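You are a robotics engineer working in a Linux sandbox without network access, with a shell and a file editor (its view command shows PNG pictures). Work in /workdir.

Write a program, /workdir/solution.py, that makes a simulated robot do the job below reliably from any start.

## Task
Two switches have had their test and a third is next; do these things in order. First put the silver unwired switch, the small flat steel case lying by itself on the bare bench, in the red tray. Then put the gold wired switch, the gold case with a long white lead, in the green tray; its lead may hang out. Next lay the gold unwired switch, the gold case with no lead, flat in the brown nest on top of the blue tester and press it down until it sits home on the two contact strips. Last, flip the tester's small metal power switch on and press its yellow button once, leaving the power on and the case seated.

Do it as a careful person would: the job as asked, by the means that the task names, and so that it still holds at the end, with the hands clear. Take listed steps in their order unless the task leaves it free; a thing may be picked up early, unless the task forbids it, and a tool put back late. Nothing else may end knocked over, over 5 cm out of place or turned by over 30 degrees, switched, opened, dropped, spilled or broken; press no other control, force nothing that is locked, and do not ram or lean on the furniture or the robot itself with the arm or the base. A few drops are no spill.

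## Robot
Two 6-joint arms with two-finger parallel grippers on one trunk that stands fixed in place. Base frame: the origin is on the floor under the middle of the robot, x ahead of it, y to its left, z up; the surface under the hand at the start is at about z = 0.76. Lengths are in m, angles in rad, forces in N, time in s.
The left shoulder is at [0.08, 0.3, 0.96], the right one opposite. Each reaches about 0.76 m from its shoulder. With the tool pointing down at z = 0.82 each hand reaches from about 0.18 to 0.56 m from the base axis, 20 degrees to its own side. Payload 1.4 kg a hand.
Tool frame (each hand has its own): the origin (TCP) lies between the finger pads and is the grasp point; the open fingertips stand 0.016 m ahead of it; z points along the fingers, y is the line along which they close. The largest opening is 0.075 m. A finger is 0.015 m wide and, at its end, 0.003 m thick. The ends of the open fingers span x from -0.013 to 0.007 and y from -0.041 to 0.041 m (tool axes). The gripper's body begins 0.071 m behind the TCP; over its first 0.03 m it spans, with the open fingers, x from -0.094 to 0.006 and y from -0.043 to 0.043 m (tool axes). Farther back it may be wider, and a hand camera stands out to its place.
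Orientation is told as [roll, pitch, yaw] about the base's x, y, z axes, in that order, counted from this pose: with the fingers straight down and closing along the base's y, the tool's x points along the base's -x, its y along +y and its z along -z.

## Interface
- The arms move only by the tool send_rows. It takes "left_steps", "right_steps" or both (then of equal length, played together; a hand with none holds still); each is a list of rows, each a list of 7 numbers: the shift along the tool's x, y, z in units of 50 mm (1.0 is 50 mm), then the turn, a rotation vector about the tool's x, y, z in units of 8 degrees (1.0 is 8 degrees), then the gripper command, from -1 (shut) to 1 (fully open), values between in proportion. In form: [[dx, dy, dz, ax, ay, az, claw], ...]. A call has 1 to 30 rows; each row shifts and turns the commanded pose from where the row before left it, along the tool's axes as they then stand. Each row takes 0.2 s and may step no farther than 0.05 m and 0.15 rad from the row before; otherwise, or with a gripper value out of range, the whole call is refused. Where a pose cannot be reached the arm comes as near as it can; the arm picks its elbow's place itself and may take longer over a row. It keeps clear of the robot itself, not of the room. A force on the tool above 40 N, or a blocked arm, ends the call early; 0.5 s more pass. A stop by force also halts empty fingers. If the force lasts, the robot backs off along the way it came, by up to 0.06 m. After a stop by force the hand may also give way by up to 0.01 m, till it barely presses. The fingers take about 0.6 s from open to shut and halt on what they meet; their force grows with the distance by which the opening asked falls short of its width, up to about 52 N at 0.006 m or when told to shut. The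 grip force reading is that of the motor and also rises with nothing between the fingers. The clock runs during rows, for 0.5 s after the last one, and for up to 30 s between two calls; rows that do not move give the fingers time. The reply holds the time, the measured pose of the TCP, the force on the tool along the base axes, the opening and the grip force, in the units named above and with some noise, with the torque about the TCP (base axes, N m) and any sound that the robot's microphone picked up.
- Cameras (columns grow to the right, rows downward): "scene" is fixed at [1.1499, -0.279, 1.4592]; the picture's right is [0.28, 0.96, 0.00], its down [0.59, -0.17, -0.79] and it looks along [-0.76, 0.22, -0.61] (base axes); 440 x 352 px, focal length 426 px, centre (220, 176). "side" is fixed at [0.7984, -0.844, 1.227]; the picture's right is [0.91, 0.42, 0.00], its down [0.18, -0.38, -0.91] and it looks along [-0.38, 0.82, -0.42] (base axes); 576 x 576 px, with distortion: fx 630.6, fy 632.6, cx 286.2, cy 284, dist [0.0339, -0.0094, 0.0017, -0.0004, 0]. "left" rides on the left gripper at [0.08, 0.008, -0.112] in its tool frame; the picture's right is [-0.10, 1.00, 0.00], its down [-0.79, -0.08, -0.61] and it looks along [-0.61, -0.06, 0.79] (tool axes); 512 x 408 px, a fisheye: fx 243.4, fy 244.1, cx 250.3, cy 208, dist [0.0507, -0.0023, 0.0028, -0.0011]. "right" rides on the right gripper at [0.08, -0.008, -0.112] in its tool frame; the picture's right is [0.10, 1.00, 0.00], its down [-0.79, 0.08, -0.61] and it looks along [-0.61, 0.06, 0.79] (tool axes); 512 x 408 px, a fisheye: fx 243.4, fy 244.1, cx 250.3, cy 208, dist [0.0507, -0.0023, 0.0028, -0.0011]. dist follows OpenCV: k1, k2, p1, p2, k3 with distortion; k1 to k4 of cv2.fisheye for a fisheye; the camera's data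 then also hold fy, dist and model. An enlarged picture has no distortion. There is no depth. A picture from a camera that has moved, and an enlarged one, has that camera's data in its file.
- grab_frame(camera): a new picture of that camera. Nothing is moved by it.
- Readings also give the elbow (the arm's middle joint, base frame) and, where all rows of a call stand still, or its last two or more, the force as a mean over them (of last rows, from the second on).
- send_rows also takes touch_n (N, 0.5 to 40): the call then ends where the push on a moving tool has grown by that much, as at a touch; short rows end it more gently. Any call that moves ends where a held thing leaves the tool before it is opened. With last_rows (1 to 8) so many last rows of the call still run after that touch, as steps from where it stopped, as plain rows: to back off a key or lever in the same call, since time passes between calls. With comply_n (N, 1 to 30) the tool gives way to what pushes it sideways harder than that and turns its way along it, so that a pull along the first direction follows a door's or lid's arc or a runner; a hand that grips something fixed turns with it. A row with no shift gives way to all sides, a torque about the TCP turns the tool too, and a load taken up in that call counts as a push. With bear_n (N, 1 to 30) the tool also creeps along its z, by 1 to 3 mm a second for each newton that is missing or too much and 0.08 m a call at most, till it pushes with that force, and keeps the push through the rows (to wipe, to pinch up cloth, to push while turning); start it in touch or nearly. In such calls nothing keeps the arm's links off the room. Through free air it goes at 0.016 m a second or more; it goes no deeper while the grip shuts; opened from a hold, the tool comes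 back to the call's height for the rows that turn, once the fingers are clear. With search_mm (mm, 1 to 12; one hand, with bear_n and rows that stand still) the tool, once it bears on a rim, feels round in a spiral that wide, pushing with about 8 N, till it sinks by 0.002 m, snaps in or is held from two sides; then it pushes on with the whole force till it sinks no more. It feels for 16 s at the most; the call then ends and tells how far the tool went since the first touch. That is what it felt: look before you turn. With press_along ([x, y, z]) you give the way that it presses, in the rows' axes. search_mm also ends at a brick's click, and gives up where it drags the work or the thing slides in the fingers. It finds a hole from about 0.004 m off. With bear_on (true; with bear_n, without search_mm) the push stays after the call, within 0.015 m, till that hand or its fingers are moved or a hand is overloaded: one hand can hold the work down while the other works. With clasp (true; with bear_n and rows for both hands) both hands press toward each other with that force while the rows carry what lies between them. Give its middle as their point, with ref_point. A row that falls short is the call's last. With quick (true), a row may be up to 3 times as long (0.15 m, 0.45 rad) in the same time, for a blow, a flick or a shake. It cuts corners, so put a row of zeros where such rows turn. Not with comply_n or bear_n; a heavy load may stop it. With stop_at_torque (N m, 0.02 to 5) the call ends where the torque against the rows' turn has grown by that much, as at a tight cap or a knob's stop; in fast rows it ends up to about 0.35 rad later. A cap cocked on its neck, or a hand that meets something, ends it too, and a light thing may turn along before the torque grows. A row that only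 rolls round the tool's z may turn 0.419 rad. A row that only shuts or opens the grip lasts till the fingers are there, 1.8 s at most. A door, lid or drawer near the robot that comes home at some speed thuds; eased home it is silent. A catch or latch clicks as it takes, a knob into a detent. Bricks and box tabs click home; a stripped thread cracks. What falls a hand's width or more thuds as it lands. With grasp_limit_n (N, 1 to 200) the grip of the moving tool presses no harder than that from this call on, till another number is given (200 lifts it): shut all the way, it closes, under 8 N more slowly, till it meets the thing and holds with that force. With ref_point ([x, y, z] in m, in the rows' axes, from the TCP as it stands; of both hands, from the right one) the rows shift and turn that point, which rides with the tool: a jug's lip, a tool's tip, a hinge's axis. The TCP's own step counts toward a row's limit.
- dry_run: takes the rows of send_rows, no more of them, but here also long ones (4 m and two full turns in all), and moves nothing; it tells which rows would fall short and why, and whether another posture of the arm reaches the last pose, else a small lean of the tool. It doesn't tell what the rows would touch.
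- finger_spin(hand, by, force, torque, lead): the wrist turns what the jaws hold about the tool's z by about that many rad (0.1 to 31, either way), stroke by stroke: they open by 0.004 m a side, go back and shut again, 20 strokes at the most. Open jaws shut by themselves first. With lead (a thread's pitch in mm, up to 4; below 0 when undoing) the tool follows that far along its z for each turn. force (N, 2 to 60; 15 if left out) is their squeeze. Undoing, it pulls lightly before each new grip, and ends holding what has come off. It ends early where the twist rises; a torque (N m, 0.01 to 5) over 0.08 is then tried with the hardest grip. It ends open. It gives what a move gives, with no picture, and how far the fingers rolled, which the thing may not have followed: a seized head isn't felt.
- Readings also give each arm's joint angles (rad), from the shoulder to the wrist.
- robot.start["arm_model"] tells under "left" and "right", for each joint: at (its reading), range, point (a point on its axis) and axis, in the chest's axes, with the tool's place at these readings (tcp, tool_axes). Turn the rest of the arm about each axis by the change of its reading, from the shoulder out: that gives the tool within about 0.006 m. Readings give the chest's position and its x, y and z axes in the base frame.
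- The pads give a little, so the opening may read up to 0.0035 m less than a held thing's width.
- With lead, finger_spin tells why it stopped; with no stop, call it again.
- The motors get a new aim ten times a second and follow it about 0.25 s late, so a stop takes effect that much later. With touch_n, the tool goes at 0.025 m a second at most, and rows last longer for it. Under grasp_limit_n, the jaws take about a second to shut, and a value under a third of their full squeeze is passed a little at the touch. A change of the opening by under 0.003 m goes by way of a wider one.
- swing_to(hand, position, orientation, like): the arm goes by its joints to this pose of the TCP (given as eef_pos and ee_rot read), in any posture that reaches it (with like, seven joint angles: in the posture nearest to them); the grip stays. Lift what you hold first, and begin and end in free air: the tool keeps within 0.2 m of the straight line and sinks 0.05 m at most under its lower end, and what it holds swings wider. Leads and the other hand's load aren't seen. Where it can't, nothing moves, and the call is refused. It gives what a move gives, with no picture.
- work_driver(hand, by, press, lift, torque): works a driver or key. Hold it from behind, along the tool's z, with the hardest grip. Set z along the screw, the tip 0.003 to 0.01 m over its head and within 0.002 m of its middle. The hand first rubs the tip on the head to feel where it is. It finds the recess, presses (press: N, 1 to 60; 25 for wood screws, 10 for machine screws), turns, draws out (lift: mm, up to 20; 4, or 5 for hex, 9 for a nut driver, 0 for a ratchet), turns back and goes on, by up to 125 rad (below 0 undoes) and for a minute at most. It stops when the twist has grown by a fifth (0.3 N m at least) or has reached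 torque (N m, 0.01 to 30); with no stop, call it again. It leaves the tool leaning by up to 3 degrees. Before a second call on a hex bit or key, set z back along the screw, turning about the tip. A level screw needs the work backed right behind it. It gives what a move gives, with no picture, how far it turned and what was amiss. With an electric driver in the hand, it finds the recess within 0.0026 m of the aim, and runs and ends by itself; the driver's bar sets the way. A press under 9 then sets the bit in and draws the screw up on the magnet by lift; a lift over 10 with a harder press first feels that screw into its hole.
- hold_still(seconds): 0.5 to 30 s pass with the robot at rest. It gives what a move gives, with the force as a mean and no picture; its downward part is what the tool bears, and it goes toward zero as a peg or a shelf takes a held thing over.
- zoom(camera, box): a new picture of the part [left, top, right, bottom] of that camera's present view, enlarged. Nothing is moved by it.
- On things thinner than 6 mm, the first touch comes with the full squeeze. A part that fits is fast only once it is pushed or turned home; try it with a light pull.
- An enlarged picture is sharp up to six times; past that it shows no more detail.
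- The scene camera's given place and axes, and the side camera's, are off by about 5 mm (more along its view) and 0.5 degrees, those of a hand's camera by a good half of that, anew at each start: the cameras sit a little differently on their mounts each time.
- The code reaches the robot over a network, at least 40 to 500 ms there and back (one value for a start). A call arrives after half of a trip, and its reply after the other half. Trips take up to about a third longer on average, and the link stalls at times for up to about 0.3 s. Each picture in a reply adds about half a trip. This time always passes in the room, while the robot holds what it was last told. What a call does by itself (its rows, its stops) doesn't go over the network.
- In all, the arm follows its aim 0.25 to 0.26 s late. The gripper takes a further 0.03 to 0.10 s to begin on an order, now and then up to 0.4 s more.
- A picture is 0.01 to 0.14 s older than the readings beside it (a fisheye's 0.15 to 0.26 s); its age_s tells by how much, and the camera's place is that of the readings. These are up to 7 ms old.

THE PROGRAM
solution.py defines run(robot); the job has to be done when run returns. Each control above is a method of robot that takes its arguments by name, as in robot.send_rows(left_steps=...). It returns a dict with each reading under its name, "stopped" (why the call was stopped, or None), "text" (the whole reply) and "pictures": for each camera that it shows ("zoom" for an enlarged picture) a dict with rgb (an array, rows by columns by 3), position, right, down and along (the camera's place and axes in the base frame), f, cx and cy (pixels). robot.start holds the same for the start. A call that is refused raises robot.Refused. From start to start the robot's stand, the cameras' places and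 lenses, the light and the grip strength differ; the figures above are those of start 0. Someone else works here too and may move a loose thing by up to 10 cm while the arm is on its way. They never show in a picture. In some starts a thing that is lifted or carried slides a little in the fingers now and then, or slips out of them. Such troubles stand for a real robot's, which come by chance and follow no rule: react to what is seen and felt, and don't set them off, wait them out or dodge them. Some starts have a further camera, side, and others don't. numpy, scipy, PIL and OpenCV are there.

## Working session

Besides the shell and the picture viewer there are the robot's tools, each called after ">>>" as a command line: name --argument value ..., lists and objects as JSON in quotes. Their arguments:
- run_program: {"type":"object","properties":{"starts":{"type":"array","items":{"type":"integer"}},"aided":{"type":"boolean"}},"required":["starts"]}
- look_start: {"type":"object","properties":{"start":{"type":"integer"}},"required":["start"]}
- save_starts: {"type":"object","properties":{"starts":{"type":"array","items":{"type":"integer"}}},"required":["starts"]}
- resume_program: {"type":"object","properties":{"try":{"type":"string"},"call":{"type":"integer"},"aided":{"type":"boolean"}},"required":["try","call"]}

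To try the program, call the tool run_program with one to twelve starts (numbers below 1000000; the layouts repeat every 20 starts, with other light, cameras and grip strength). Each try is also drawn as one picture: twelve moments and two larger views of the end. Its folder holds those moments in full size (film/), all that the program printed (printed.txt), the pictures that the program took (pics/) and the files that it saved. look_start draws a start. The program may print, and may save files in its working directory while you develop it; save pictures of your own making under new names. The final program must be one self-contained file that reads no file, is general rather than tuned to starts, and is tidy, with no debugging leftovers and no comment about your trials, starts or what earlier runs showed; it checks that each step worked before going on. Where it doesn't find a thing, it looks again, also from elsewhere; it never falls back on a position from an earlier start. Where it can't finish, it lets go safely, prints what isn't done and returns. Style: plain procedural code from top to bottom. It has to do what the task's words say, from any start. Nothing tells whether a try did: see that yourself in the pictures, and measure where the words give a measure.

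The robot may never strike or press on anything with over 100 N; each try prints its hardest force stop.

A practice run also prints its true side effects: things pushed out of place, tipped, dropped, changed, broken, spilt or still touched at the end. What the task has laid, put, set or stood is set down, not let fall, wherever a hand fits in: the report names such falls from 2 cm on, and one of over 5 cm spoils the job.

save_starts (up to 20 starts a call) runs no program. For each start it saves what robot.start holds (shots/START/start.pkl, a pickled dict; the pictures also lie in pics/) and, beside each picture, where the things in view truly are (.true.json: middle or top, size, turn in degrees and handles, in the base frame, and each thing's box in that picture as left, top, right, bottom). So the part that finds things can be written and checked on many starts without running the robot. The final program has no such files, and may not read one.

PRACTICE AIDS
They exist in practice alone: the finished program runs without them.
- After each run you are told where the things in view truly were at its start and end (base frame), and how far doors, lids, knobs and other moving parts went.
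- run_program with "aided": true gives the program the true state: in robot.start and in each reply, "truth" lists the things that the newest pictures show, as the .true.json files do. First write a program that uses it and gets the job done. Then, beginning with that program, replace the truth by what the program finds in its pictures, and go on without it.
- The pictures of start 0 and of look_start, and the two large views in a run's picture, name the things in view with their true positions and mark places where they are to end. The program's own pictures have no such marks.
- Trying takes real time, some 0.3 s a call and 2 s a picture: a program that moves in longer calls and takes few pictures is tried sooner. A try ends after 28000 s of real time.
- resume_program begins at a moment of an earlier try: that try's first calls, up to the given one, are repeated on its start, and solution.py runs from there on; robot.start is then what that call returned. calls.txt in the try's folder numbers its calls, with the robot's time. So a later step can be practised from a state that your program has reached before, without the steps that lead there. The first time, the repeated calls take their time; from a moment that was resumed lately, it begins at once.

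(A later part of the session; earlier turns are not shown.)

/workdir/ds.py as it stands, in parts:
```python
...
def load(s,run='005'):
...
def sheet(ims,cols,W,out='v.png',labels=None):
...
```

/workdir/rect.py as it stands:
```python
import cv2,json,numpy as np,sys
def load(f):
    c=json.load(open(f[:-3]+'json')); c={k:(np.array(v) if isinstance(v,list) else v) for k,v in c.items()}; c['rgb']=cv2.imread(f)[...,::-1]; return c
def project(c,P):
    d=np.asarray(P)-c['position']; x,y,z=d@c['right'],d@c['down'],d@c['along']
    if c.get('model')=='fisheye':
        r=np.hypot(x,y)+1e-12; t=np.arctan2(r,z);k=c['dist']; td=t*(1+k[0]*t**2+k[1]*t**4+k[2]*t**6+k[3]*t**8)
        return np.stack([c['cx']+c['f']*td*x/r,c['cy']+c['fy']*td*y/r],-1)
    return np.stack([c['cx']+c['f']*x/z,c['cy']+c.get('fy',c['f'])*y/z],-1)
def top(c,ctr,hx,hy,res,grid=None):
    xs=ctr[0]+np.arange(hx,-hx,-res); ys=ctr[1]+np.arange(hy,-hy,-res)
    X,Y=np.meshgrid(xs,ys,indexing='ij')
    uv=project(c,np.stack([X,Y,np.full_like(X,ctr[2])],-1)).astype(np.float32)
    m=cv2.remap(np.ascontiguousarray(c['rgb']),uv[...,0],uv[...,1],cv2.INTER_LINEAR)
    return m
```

View /workdir/v.png

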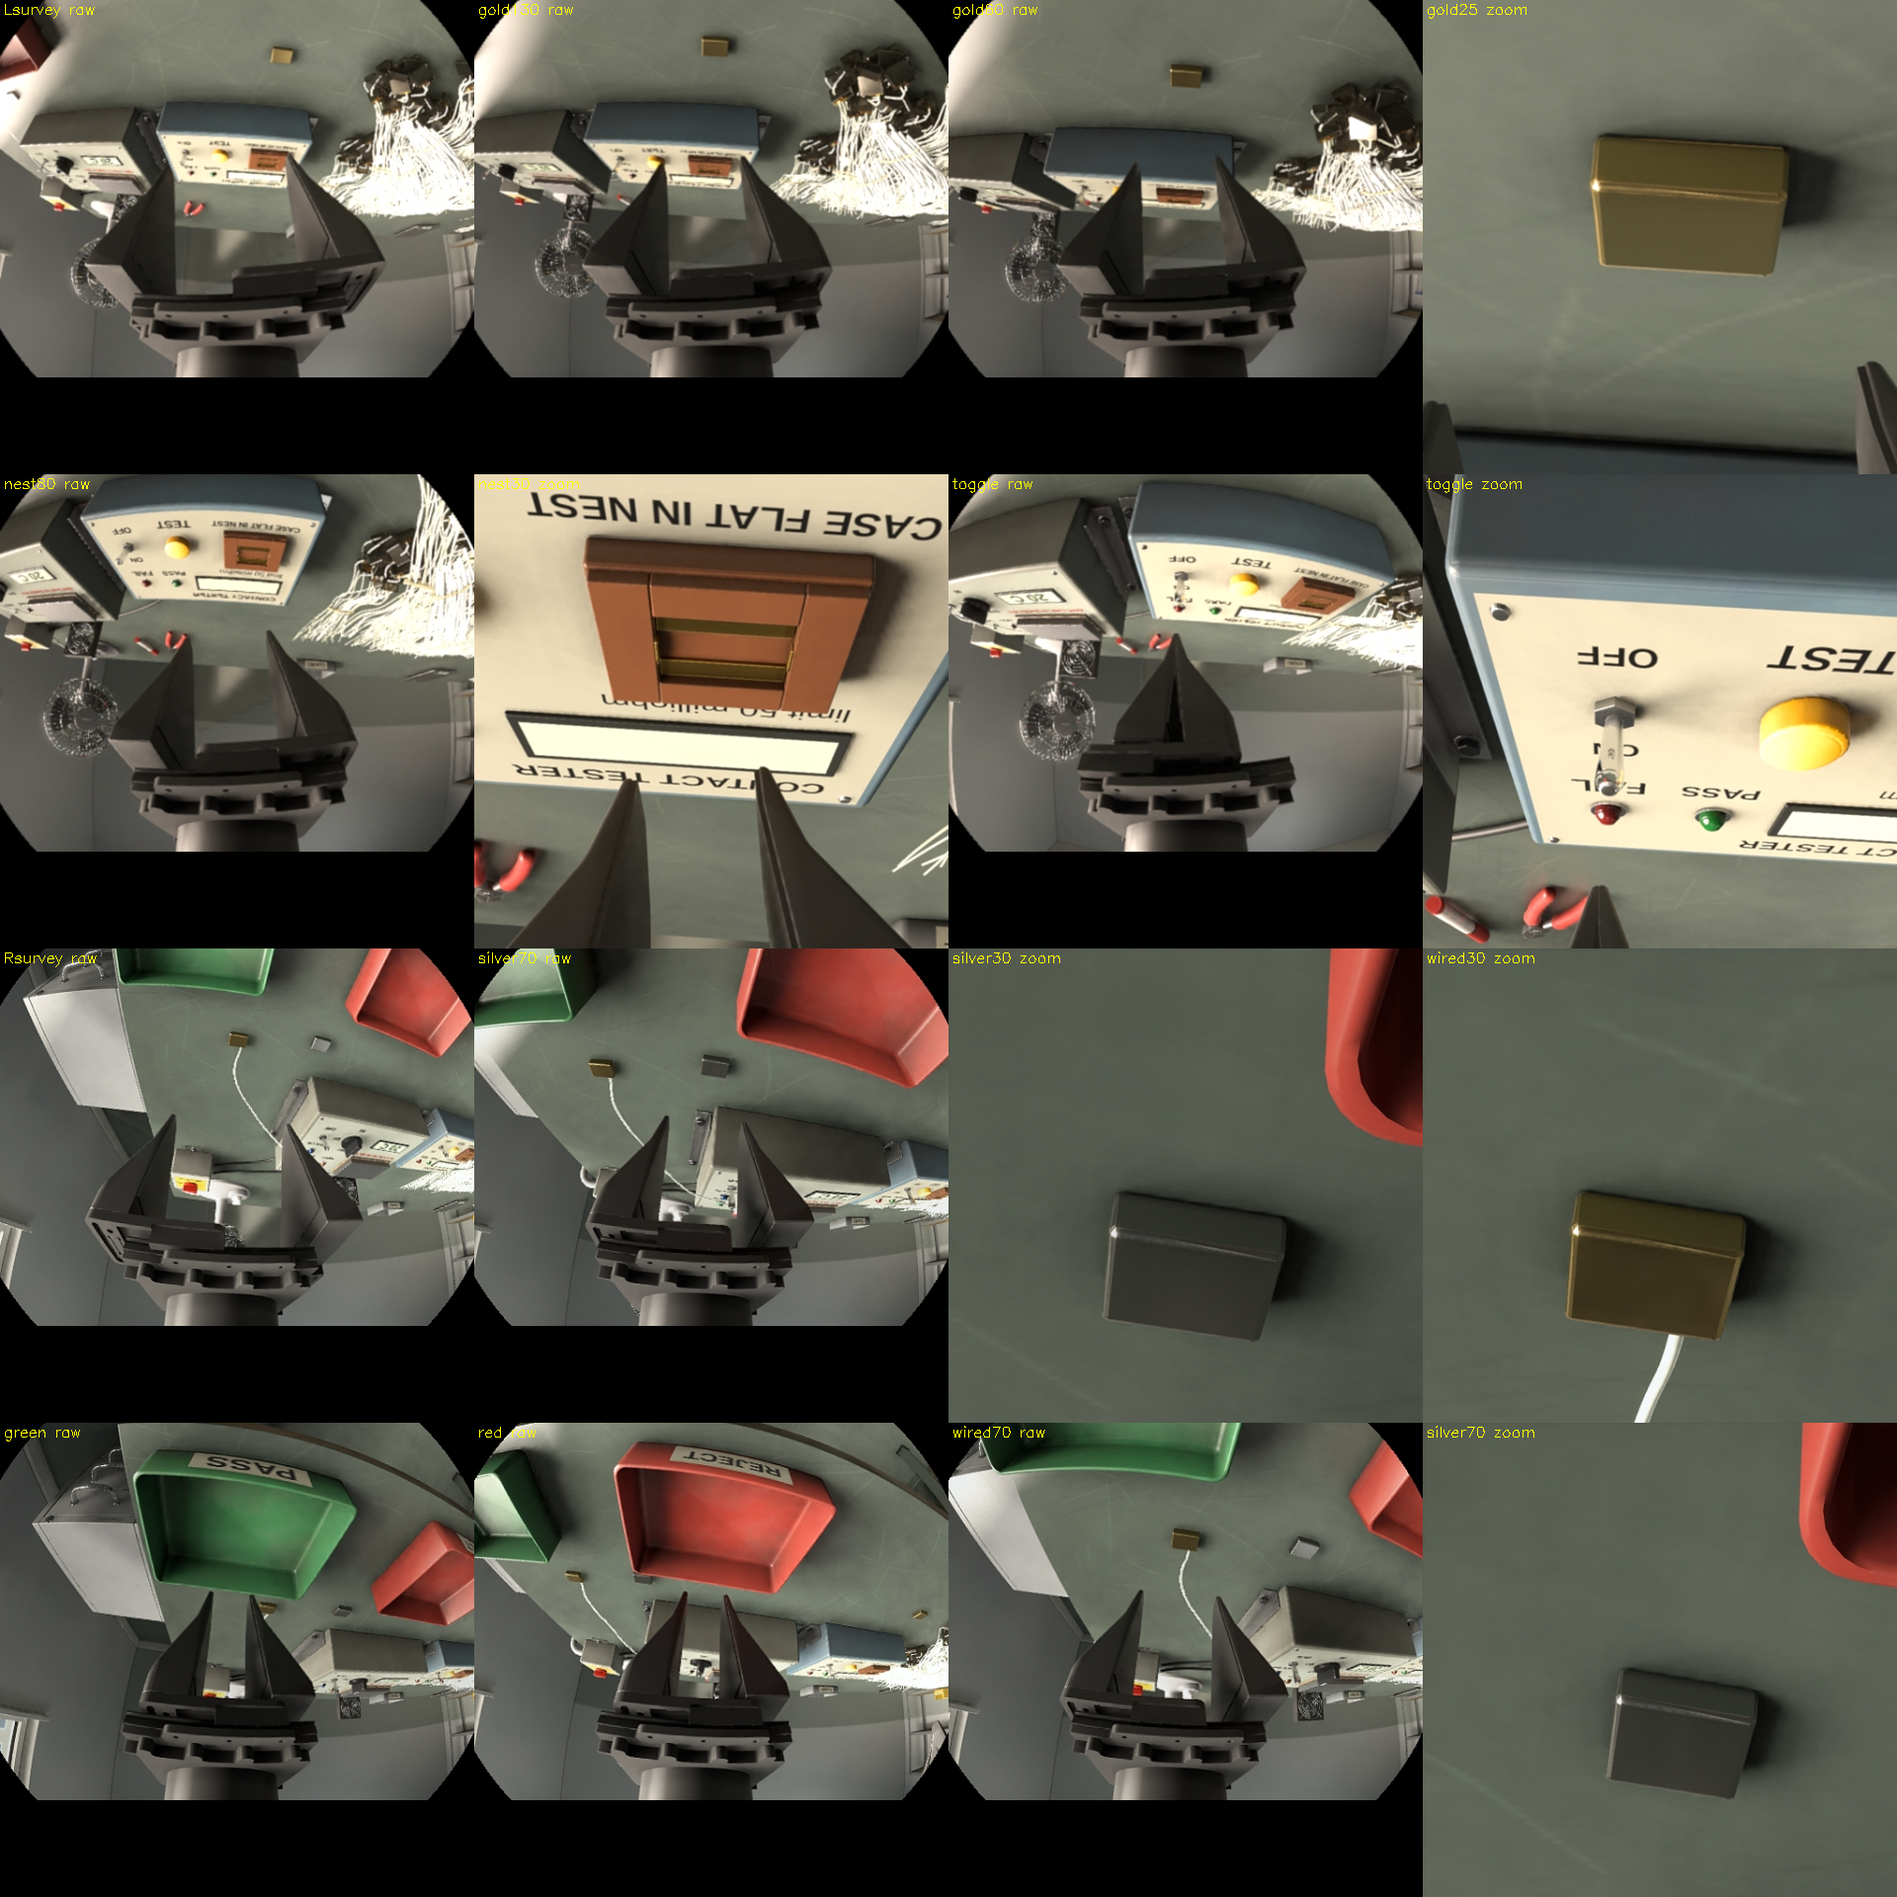

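```bash
cd /workdir; ls runs runs/004_start1; cat shots/0/pics/000_scene.true.json 2>/dev/null | python3 -c "
import json,sys
d=json.load(sys.stdin)
for t in (d if isinstance(d,list) else d['things']): print(t)
print({k:v for k,v in d.items() if k!='things'} if isinstance(d,dict) else '')
"; ls shots/0 shots/0/pics; cut -c1-260 runs/004_start1/printed.txt | tail -60
```

```text
runs:
002_start0
003_start1
004_start1
005_start0
005_start1
005_start11
005_start13
005_start14
005_start16
005_start2
005_start3
005_start5
005_start7
005_start8
005_start9

runs/004_start1:
calls.txt
film
film.png
log.pkl
pics
printed.txt
solution.py
{'name': 'unwired switch', 'centre': [0.55, -0.23, 0.764], 'size': [0.024, 0.019, 0.008], 'yaw': -90.0, 'tilt': 0, 'foot_top_z': [0.76, 0.768], 'box': [153, 255, 166, 266]}
{'name': 'red parts tray', 'top': [0.43, -0.15, 0.763], 'size': [0.136, 0.106], 'yaw': -90.0}
{'name': 'wired switch', 'centre': [0.57, -0.34, 0.764], 'size': [0.024, 0.019, 0.008], 'yaw': -90.0, 'tilt': 0, 'foot_top_z': [0.76, 0.768], 'box': [100, 274, 113, 286]}
{'name': 'green parts tray', 'top': [0.43, -0.4, 0.763], 'size': [0.136, 0.106], 'yaw': -90.0}
{'name': 'unwired switch', 'centre': [0.51, 0.23, 0.764], 'size': [0.024, 0.019, 0.008], 'yaw': -90.0, 'tilt': 0, 'foot_top_z': [0.76, 0.768], 'box': [339, 204, 352, 213]}
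{'name': 'tester nest', 'top': [0.65, 0.232, 0.83], 'size': [0.03, 0.025], 'yaw': -90.0}
{'name': 'tester power switch', 'centre': [0.643, 0.107, 0.839], 'handles': [[0.641, 0.107, 0.845]], 'moves': 'turns', 'axis': [0.0, 1.0, 0.0], 'pivot': [0.647, 0.107, 0.826], 'now': -18.0, 'shut_open': [-18.0, 18.0], 'box': [329, 229, 333, 241]}
{'name': 'test button', 'centre': [0.647, 0.16, 0.827], 'moves': 'slides', 'axis': [0.0, 0.0, -1.0], 'now': -0.0, 'shut_open': [0.0, 0.004], 'box': [348, 230, 361, 241]}
{'name': 'parts tray', 'centre': [0.43, -0.4, 0.78], 'size': [0.15, 0.12, 0.04], 'yaw': -90.0, 'tilt': 0, 'foot_top_z': [0.76, 0.8], 'box': [32, 202, 110, 263]}
{'name': 'parts tray', 'centre': [0.43, -0.15, 0.78], 'size': [0.15, 0.12, 0.04], 'yaw': -90.0, 'tilt': 0, 'foot_top_z': [0.76, 0.8], 'box': [147, 183, 221, 240]}
{'name': 'wired switch', 'centre': [0.464, 0.549, 0.843], 'size': [0.024, 0.019, 0.008], 'yaw': -47.0, 'tilt': 48, 'foot_top_z': [0.83, 0.855]}
{'name': 'cooling fan switch', 'centre': [0.66, -0.186, 0.852], 'handles': [[0.658, -0.186, 0.858]], 'moves': 'turns', 'axis': [0.0, 1.0, 0.0], 'pivot': [0.664, -0.186, 0.839], 'now': -18.0, 'shut_open': [-18.0, 18.0], 'box': [188, 262, 193, 275]}
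{'name': 'steel case', 'centre': [0.417, 0.581, 0.764], 'size': [0.024, 0.019, 0.008], 'yaw': -110.0, 'tilt': 0, 'foot_top_z': [0.76, 0.768]}
{'name': 'switch lead', 'centre': [0.699, -0.241, 0.812], 'corners': [[0.789, -0.096, 0.836], [0.789, -0.096, 0.836], [0.579, -0.334, 0.764], [0.621, -0.338, 0.769]], 'top_z': 0.843, 'box': [108, 283, 263, 323]}
{'name': 'heat dial', 'centre': [0.664, -0.131, 0.845], 'handles': [[0.664, -0.131, 0.85]], 'moves': 'turns', 'axis': [0.0, 0.0, -1.0], 'pivot': [0.664, -0.131, 0.835], 'now': 0.0, 'shut_open': [0.0, 180.0], 'box': [211, 254, 230, 277]}
{'name': 'wired switch', 'centre': [0.477, 0.6, 0.805], 'size': [0.024, 0.019, 0.008], 'yaw': -159.0, 'tilt': 91, 'foot_top_z': [0.79, 0.821]}
{'time_s': 0.0}
shots/0:
pics
start.pkl

shots/0/pics:
000_left.json
000_left.png
000_left.true.json
000_right.json
000_right.png
000_right.true.json
000_scene.json
000_scene.png
000_scene.true.json
000_side.json
000_side.png
000_side.true.json
go left [0.5031 0.33   0.7908] t=5.9 p=[0.5016, 0.33, 0.789] rot=[-0.007, -0.614, 0.0] F=[0.32, -0.84, 2.12] w=0.049 None []
go left [0.5031 0.33   0.7908] t=7.3 p=[0.5033, 0.3299, 0.7899] rot=[-0.005, -0.621, -0.002] F=[-1.1, -0.61, 0.5] w=0.049 None []
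rel left [ 0.     0.    -0.004] t=9.4 p=[0.504, 0.3299, 0.7881] rot=[-0.005, -0.623, -0.002] F=[0.02, -0.67, 2.57] w=0.049 None []
rel left [ 0.     0.    -0.004] t=10.8 p=[0.504, 0.3304, 0.7837] rot=[-0.005, -0.623, -0.002] F=[0.18, -0.14, 1.74] w=0.049 None []
rel left [ 0.     0.    -0.004] t=12.2 p=[0.5048, 0.3306, 0.7801] rot=[-0.005, -0.623, -0.002] F=[-0.85, -0.21, 2.39] w=0.049 None []
rel left [ 0.     0.    -0.004] t=13.6 p=[0.5048, 0.3306, 0.7762] rot=[-0.005, -0.623, -0.002] F=[0.28, -0.44, 2.18] w=0.049 None []
rel left [ 0.     0.    -0.004] t=15.0 p=[0.5048, 0.3305, 0.7759] rot=[-0.005, -0.625, -0.002] F=[-2.24, -0.26, 5.73] w=0.0489 None []
rel left [ 0.     0.    -0.004] t=16.4 p=[0.5048, 0.3307, 0.7757] rot=[-0.005, -0.627, -0.002] F=[-2.61, -0.43, 7.89] w=0.0489 None []
rel left [ 0.     0.    -0.004] t=17.8 p=[0.5049, 0.3305, 0.7754] rot=[-0.005, -0.628, -0.002] F=[-3.86, -0.64, 11.61] w=0.0489 None []
rel left [ 0.     0.    -0.004] t=19.2 p=[0.5049, 0.3304, 0.7752] rot=[-0.003, -0.63, -0.002] F=[-5.19, -1.04, 14.36] w=0.0489 None []
rel left [0.    0.    0.012] t=22.2 p=[0.5048, 0.3303, 0.7758] rot=[-0.005, -0.63, 0.0] F=[-1.33, -0.45, 4.61] w=0.0491 None []
rel left [0 0 0] t=25.8 p=[0.5046, 0.3312, 0.7747] rot=[0.002, -0.635, 0.0] F=[-0.99, -0.09, 2.61] w=0.0232 None []
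   TRUE {'centre': [0.511, 0.331, 0.766], 'yaw': -85.0, 'tilt': 9}
go left [0.5031 0.33   0.8888] t=28.6 p=[0.5, 0.3312, 0.873] rot=[-0.003, -0.588, 0.004] F=[-0.78, -0.1, -2.76] w=0.0232 None []
go left [0.5031 0.33   0.8888] t=30.1 p=[0.5041, 0.3301, 0.8895] rot=[-0.003, -0.616, 0.002] F=[0.33, 0.24, -3.06] w=0.0232 None []
   TRUE {'centre': [0.509, 0.33, 0.88], 'yaw': -85.0, 'tilt': 9}
go left [0.6431 0.332  0.8748] t=33.1 p=[0.6448, 0.333, 0.8898] rot=[-0.001, -0.644, -0.002] F=[-9.8, 0.02, -1.38] w=0.0232 None []
go left [0.6431 0.332  0.8748] t=34.5 p=[0.6433, 0.3306, 0.8757] rot=[0.004, -0.618, -0.007] F=[-1.76, 0.67, 0.07] w=0.0232 None []
go left [0.6431 0.332  0.8748] t=35.8 p=[0.6426, 0.3312, 0.8714] rot=[0.002, -0.618, -0.002] F=[4.39, 0.16, 1.09] w=0.0232 None []
go left [0.6431 0.332  0.8748] t=37.2 p=[0.642, 0.3319, 0.8713] rot=[-0.002, -0.616, 0.002] F=[-7.54, -0.87, -1.23] w=0.0232 None []
   TRUE {'centre': [0.647, 0.331, 0.86], 'yaw': -85.0, 'tilt': 9}
go left [0.645  0.3329 0.8563] t=39.5 p=[0.6474, 0.3327, 0.8678] rot=[0.0, -0.633, 0.0] F=[-0.93, 0.21, 2.24] w=0.0232 None []
go left [0.645  0.3329 0.8563] t=40.8 p=[0.6452, 0.3328, 0.8537] rot=[-0.002, -0.62, 0.002] F=[-1.29, -0.42, 0.92] w=0.0232 None []
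go left [0.645  0.3329 0.8563] t=42.2 p=[0.6451, 0.3329, 0.8537] rot=[-0.002, -0.62, 0.002] F=[2.49, 0.05, 0.58] w=0.0232 None []
go left [0.645  0.3329 0.8563] t=43.7 p=[0.6443, 0.3329, 0.8536] rot=[-0.002, -0.616, 0.002] F=[1.62, 0.13, 0.22] w=0.0232 None []
   TRUE {'centre': [0.65, 0.332, 0.843], 'yaw': -85.0, 'tilt': 9}
go left [0.6443 0.3329 0.8516] t=45.9 p=[0.6442, 0.3328, 0.8535] rot=[-0.002, -0.616, 0.002] F=[1.79, 0.09, 0.87] w=0.0232 None []
go left [0.6443 0.3329 0.8516] t=47.3 p=[0.6429, 0.3323, 0.8477] rot=[0.0, -0.616, 0.0] F=[8.21, 0.54, 0.79] w=0.0232 None []
go left [0.6443 0.3329 0.8516] t=48.6 p=[0.6426, 0.3324, 0.8484] rot=[0.0, -0.616, 0.0] F=[-5.91, -0.7, -1.53] w=0.0232 None []
go left [0.6443 0.3329 0.8516] t=50.0 p=[0.6468, 0.3329, 0.8569] rot=[0.002, -0.627, -0.002] F=[-0.87, 0.1, 0.07] w=0.0232 None []
   TRUE {'centre': [0.652, 0.332, 0.847], 'yaw': -85.0, 'tilt': 9}
rel left [ 0.     0.    -0.004] t=52.3 p=[0.6477, 0.3332, 0.8569] rot=[0.002, -0.631, -0.002] F=[2.22, 0.13, 1.53] w=0.0232 None []
rel left [ 0.     0.    -0.004] t=53.6 p=[0.6471, 0.3324, 0.8531] rot=[0.002, -0.631, -0.003] F=[2.78, 0.22, 1.16] w=0.0232 None []
rel left [ 0.     0.    -0.004] t=55.1 p=[0.6467, 0.3326, 0.8503] rot=[0.002, -0.633, -0.003] F=[1.44, 0.06, 1.58] w=0.0232 None []
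rel left [ 0.     0.    -0.004] t=56.5 p=[0.6471, 0.3329, 0.8479] rot=[0.003, -0.635, -0.003] F=[-0.77, -0.33, 1.91] w=0.0232 None []
rel left [ 0.     0.    -0.004] t=57.9 p=[0.6472, 0.3327, 0.8456] rot=[0.004, -0.637, -0.003] F=[0.27, 0.02, 2.69] w=0.0232 None []
rel left [ 0.     0.    -0.004] t=59.3 p=[0.6473, 0.3329, 0.8453] rot=[0.004, -0.639, -0.004] F=[0.73, -0.04, 4.96] w=0.0232 None []
   TRUE {'centre': [0.653, 0.332, 0.835], 'yaw': -85.0, 'tilt': 9}
rel left [0 0 0] t=62.5 p=[0.6485, 0.3292, 0.8447] rot=[-0.014, -0.647, 0.0] F=[1.96, -0.52, 3.71] w=0.034 None []
go left [0.6431 0.332  0.8848] t=64.1 p=[0.6373, 0.3323, 0.8552] rot=[0.005, -0.581, 0.002] F=[3.22, 0.07, -2.62] w=0.0339 None []
   TRUE {'centre': [0.652, 0.33, 0.834], 'yaw': -89.0, 'tilt': 0}
go left [0.6431 0.332  0.8648] t=66.4 p=[0.6432, 0.3343, 0.869] rot=[0.007, -0.612, 0.0] F=[3.21, -0.18, -1.15] w=0.0194 None []
go left [0.6431 0.332  0.8648] t=67.8 p=[0.6448, 0.3329, 0.8672] rot=[0.008, -0.628, -0.004] F=[9.87, 0.89, 0.11] w=0.0001 None []
go left [0.6431 0.332  0.8648] t=69.1 p=[0.643, 0.3326, 0.8675] rot=[0.005, -0.623, -0.001] F=[-3.21, -0.39, -1.21] w=0.0001 None []
go left [0.6431 0.332  0.8648] t=70.5 p=[0.6435, 0.3317, 0.8674] rot=[-0.004, -0.623, 0.0] F=[1.08, -0.02, 0.57] w=0.0001 None []
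rel left [ 0.     0.    -0.006] t=71.9 p=[0.6467, 0.3324, 0.868] rot=[-0.002, -0.637, 0.0] F=[3.28, 0.1, 1.56] w=0.0001 None []
rel left [ 0.     0.    -0.006] t=73.3 p=[0.646, 0.3318, 0.8631] rot=[-0.002, -0.639, -0.002] F=[2.18, -0.12, 1.93] w=0.0001 None []
rel left [ 0.     0.    -0.006] t=74.7 p=[0.6457, 0.332, 0.8593] rot=[-0.002, -0.642, -0.002] F=[3.35, -0.17, 1.86] w=0.0001 None []
rel left [ 0.     0.    -0.006] t=76.1 p=[0.647, 0.3319, 0.8558] rot=[-0.002, -0.646, -0.002] F=[-1.59, 0.23, 1.36] w=0.0001 None []
rel left [ 0.     0.    -0.006] t=77.5 p=[0.6467, 0.3322, 0.8511] rot=[-0.002, -0.647, 0.0] F=[-2.52, -0.72, 1.79] w=0.0001 None []
rel left [ 0.     0.    -0.006] t=78.8 p=[0.6493, 0.3322, 0.8506] rot=[0.0, -0.66, -0.002] F=[1.39, -0.33, 3.54] w=0.0001 None []
rel left [ 0.     0.    -0.006] t=80.2 p=[0.6519, 0.3323, 0.8503] rot=[-0.002, -0.672, -0.002] F=[1.09, -0.11, 4.65] w=0.0001 None []
rel left [ 0.     0.    -0.006] t=81.6 p=[0.6543, 0.3316, 0.8498] rot=[-0.001, -0.686, -0.001] F=[0.04, 0.15, 5.49] w=0.0001 None []
rel left [ 0.     0.    -0.006] t=83.0 p=[0.6576, 0.3318, 0.8456] rot=[-0.002, -0.705, -0.002] F=[0.09, -0.05, 3.9] w=0.0001 None []
rel left [ 0.     0.    -0.006] t=84.4 p=[0.6592, 0.3315, 0.8438] rot=[-0.002, -0.71, -0.002] F=[2.67, 0.45, 7.46] w=0.0001 None []
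rel left [ 0.     0.    -0.006] t=85.8 p=[0.6593, 0.3315, 0.8433] rot=[-0.005, -0.712, -0.002] F=[0.98, 0.6, 10.13] w=0.0001 None []
rel left [ 0.     0.    -0.006] t=87.2 p=[0.6597, 0.3313, 0.8428] rot=[-0.007, -0.715, -0.001] F=[-0.26, 0.26, 11.33] w=0.0001 None []
   TRUE {'centre': [0.649, 0.33, 0.834], 'yaw': -89.0, 'tilt': 0}
rel left [0.  0.  0.1] t=90.8 p=[0.6499, 0.3304, 0.8968] rot=[-0.012, -0.63, 0.002] F=[-7.08, -0.08, -1.99] w=0.0001 None []
   TRUE {'centre': [0.647, 0.33, 0.834], 'yaw': -90.0, 'tilt': 0}
```

```bash
cd /workdir; cat > t2.py <<'E'
from ds import *
from rect import project
import pickle
print(pickle.load(open('g.pkl','rb')))
ims=[];lab=[]
for s in (0,2,5,8,11,14):
    D=load(s)
    for t in ('gold25','silver30','silver70','wired30'):
        c=D[t+' zoom']; m=c['rgb']
        L=np.log(m+8.); g=L[...,1]-(L[...,0]+L[...,2])/2; g=cv2.GaussianBlur(g,(0,0),25); 
        k=np.unravel_index(np.argmin(np.where(cv2.dilate((m[...,0]>1.5*m[...,1]).astype(np.uint8),np.ones((121,121)))>0,9,g)[100:-100,100:-100]),(312,312)); v,u=k[0]+100,k[1]+100
        u=np.clip(u,150,362);v=np.clip(v,120,392)
        ims.append(m[v-120:v+120,u-150:u+150]); lab.append(f'{s} {t}')
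sheet(ims,4,450,labels=lab)
L=pickle.load(open('runs/004_start1/log.pkl','rb'))
for tag,r in L[1:4]: print(tag,list(r.keys()),list(r.get('pictures',{})))
print(L[1][1]['text'])
E
python3 t2.py; sed -n 40,62p runs/004_start1/calls.txt | cut -c1-120
```

```text
{'zp': np.float64(-0.006629616272800408), 'x0': np.float64(-0.04392650167937484), 'x1': np.float64(0.10419207234639244), 'y0': np.float64(-0.15905423880616326), 'y1': np.float64(0.05178536207215458), 'dx0': np.float64(0.050191565463428976), 'dx1': np.float64(0.07221608695059768), 'dy0': np.float64(-0.05908905360943635), 'dy1': np.float64(0.03504781386066652), 'zd': np.float64(-0.0038441091260298), 'hx': np.float64(0.021821943255439662), 'hy': 0.0268, 'zt': 0.003, 'bx': np.float64(0.022449630733567684), 'gy': 0.015, 'px': np.float64(0.012429297321428815)}
go left [0.5031 0.33   0.8188] ['stopped', 'text', 't', 'left_eef_pos', 'left_ee_rot', 'left_wrist_force', 'left_mean force', 'left_torque', 'left_grip_width', 'left_finger_force', 'left_joint angles', 'left_elbow', 'right_eef_pos', 'right_ee_rot', 'right_wrist_force', 'right_mean force', 'right_torque', 'right_grip_width', 'right_finger_force', 'right_joint angles', 'right_elbow', "left joints allow a turn about the tool's z of", 'chest position', 'chest axes', 'truth', 'pictures'] []
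go left [0.5031 0.33   0.8188] ['stopped', 'text', 't', 'left_eef_pos', 'left_ee_rot', 'left_wrist_force', 'left_mean force', 'left_torque', 'left_grip_width', 'left_finger_force', 'left_joint angles', 'left_elbow', 'right_eef_pos', 'right_ee_rot', 'right_wrist_force', 'right_mean force', 'right_torque', 'right_grip_width', 'right_finger_force', 'right_joint angles', 'right_elbow', "left joints allow a turn about the tool's z of", 'chest position', 'chest axes', 'truth', 'pictures'] []
grab left ['stopped', 'text', 'taken', 'truth', 'pictures'] ['left']
t: 2.3
left_eef_pos: [0.5062, 0.3294, 0.825]
left_ee_rot: [0.007, -0.63, -0.002]
left_wrist_force: [0.5, 0.0, 1.8]
left_mean force: [0.52, -0.94, 2.33]
left_torque: [0.05, 0.04, 0.0]
left_grip_width: 0.049
left_finger_force: 0.1
left_joint angles: [-0.075, 0.468, 0.0, 1.983, 0.063, 1.532, -0.061]
left_elbow: [0.2005, 0.309, 1.1969]
right_eef_pos: [0.3983, -0.3026, 0.8846]
right_ee_rot: [-0.007, -0.004, 0.0]
right_wrist_force: [0.0, 0.3, 0.0]
right_mean force: [0.45, -0.12, -0.13]
right_torque: [-0.01, 0.0, 0.02]
right_grip_width: 0.0749
right_finger_force: 0.1
right_joint angles: [-0.003, 0.468, 0.0, 1.627, 1.042, 1.578, -0.005]
right_elbow: [0.1996, -0.3025, 1.197]
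left joints allow a turn about the tool's z of: [1.92, -2.094]
chest position: [-0.0, -0.0002, 0.9601]
chest axes: [[1.0, 0.0, 0.0], [0.0, 1.0, 0.0], [0.0, 0.0, 1.0]]
40 44.4 s zoom
41 45.9 s send_rows
42 47.3 s send_rows
43 48.6 s send_rows
44 50.0 s send_rows
45 50.3 s grab_frame
46 50.7 s zoom
47 52.3 s send_rows
48 53.6 s send_rows
49 55.1 s send_rows
50 56.5 s send_rows
51 57.9 s send_rows
52 59.3 s send_rows
53 59.5 s grab_frame
54 60.0 s zoom
55 60.4 s zoom
56 62.5 s send_rows
57 64.1 s send_rows
58 64.4 s grab_frame
59 64.8 s zoom
60 66.4 s send_rows
61 67.8 s send_rows
62 69.1 s send_rows
```

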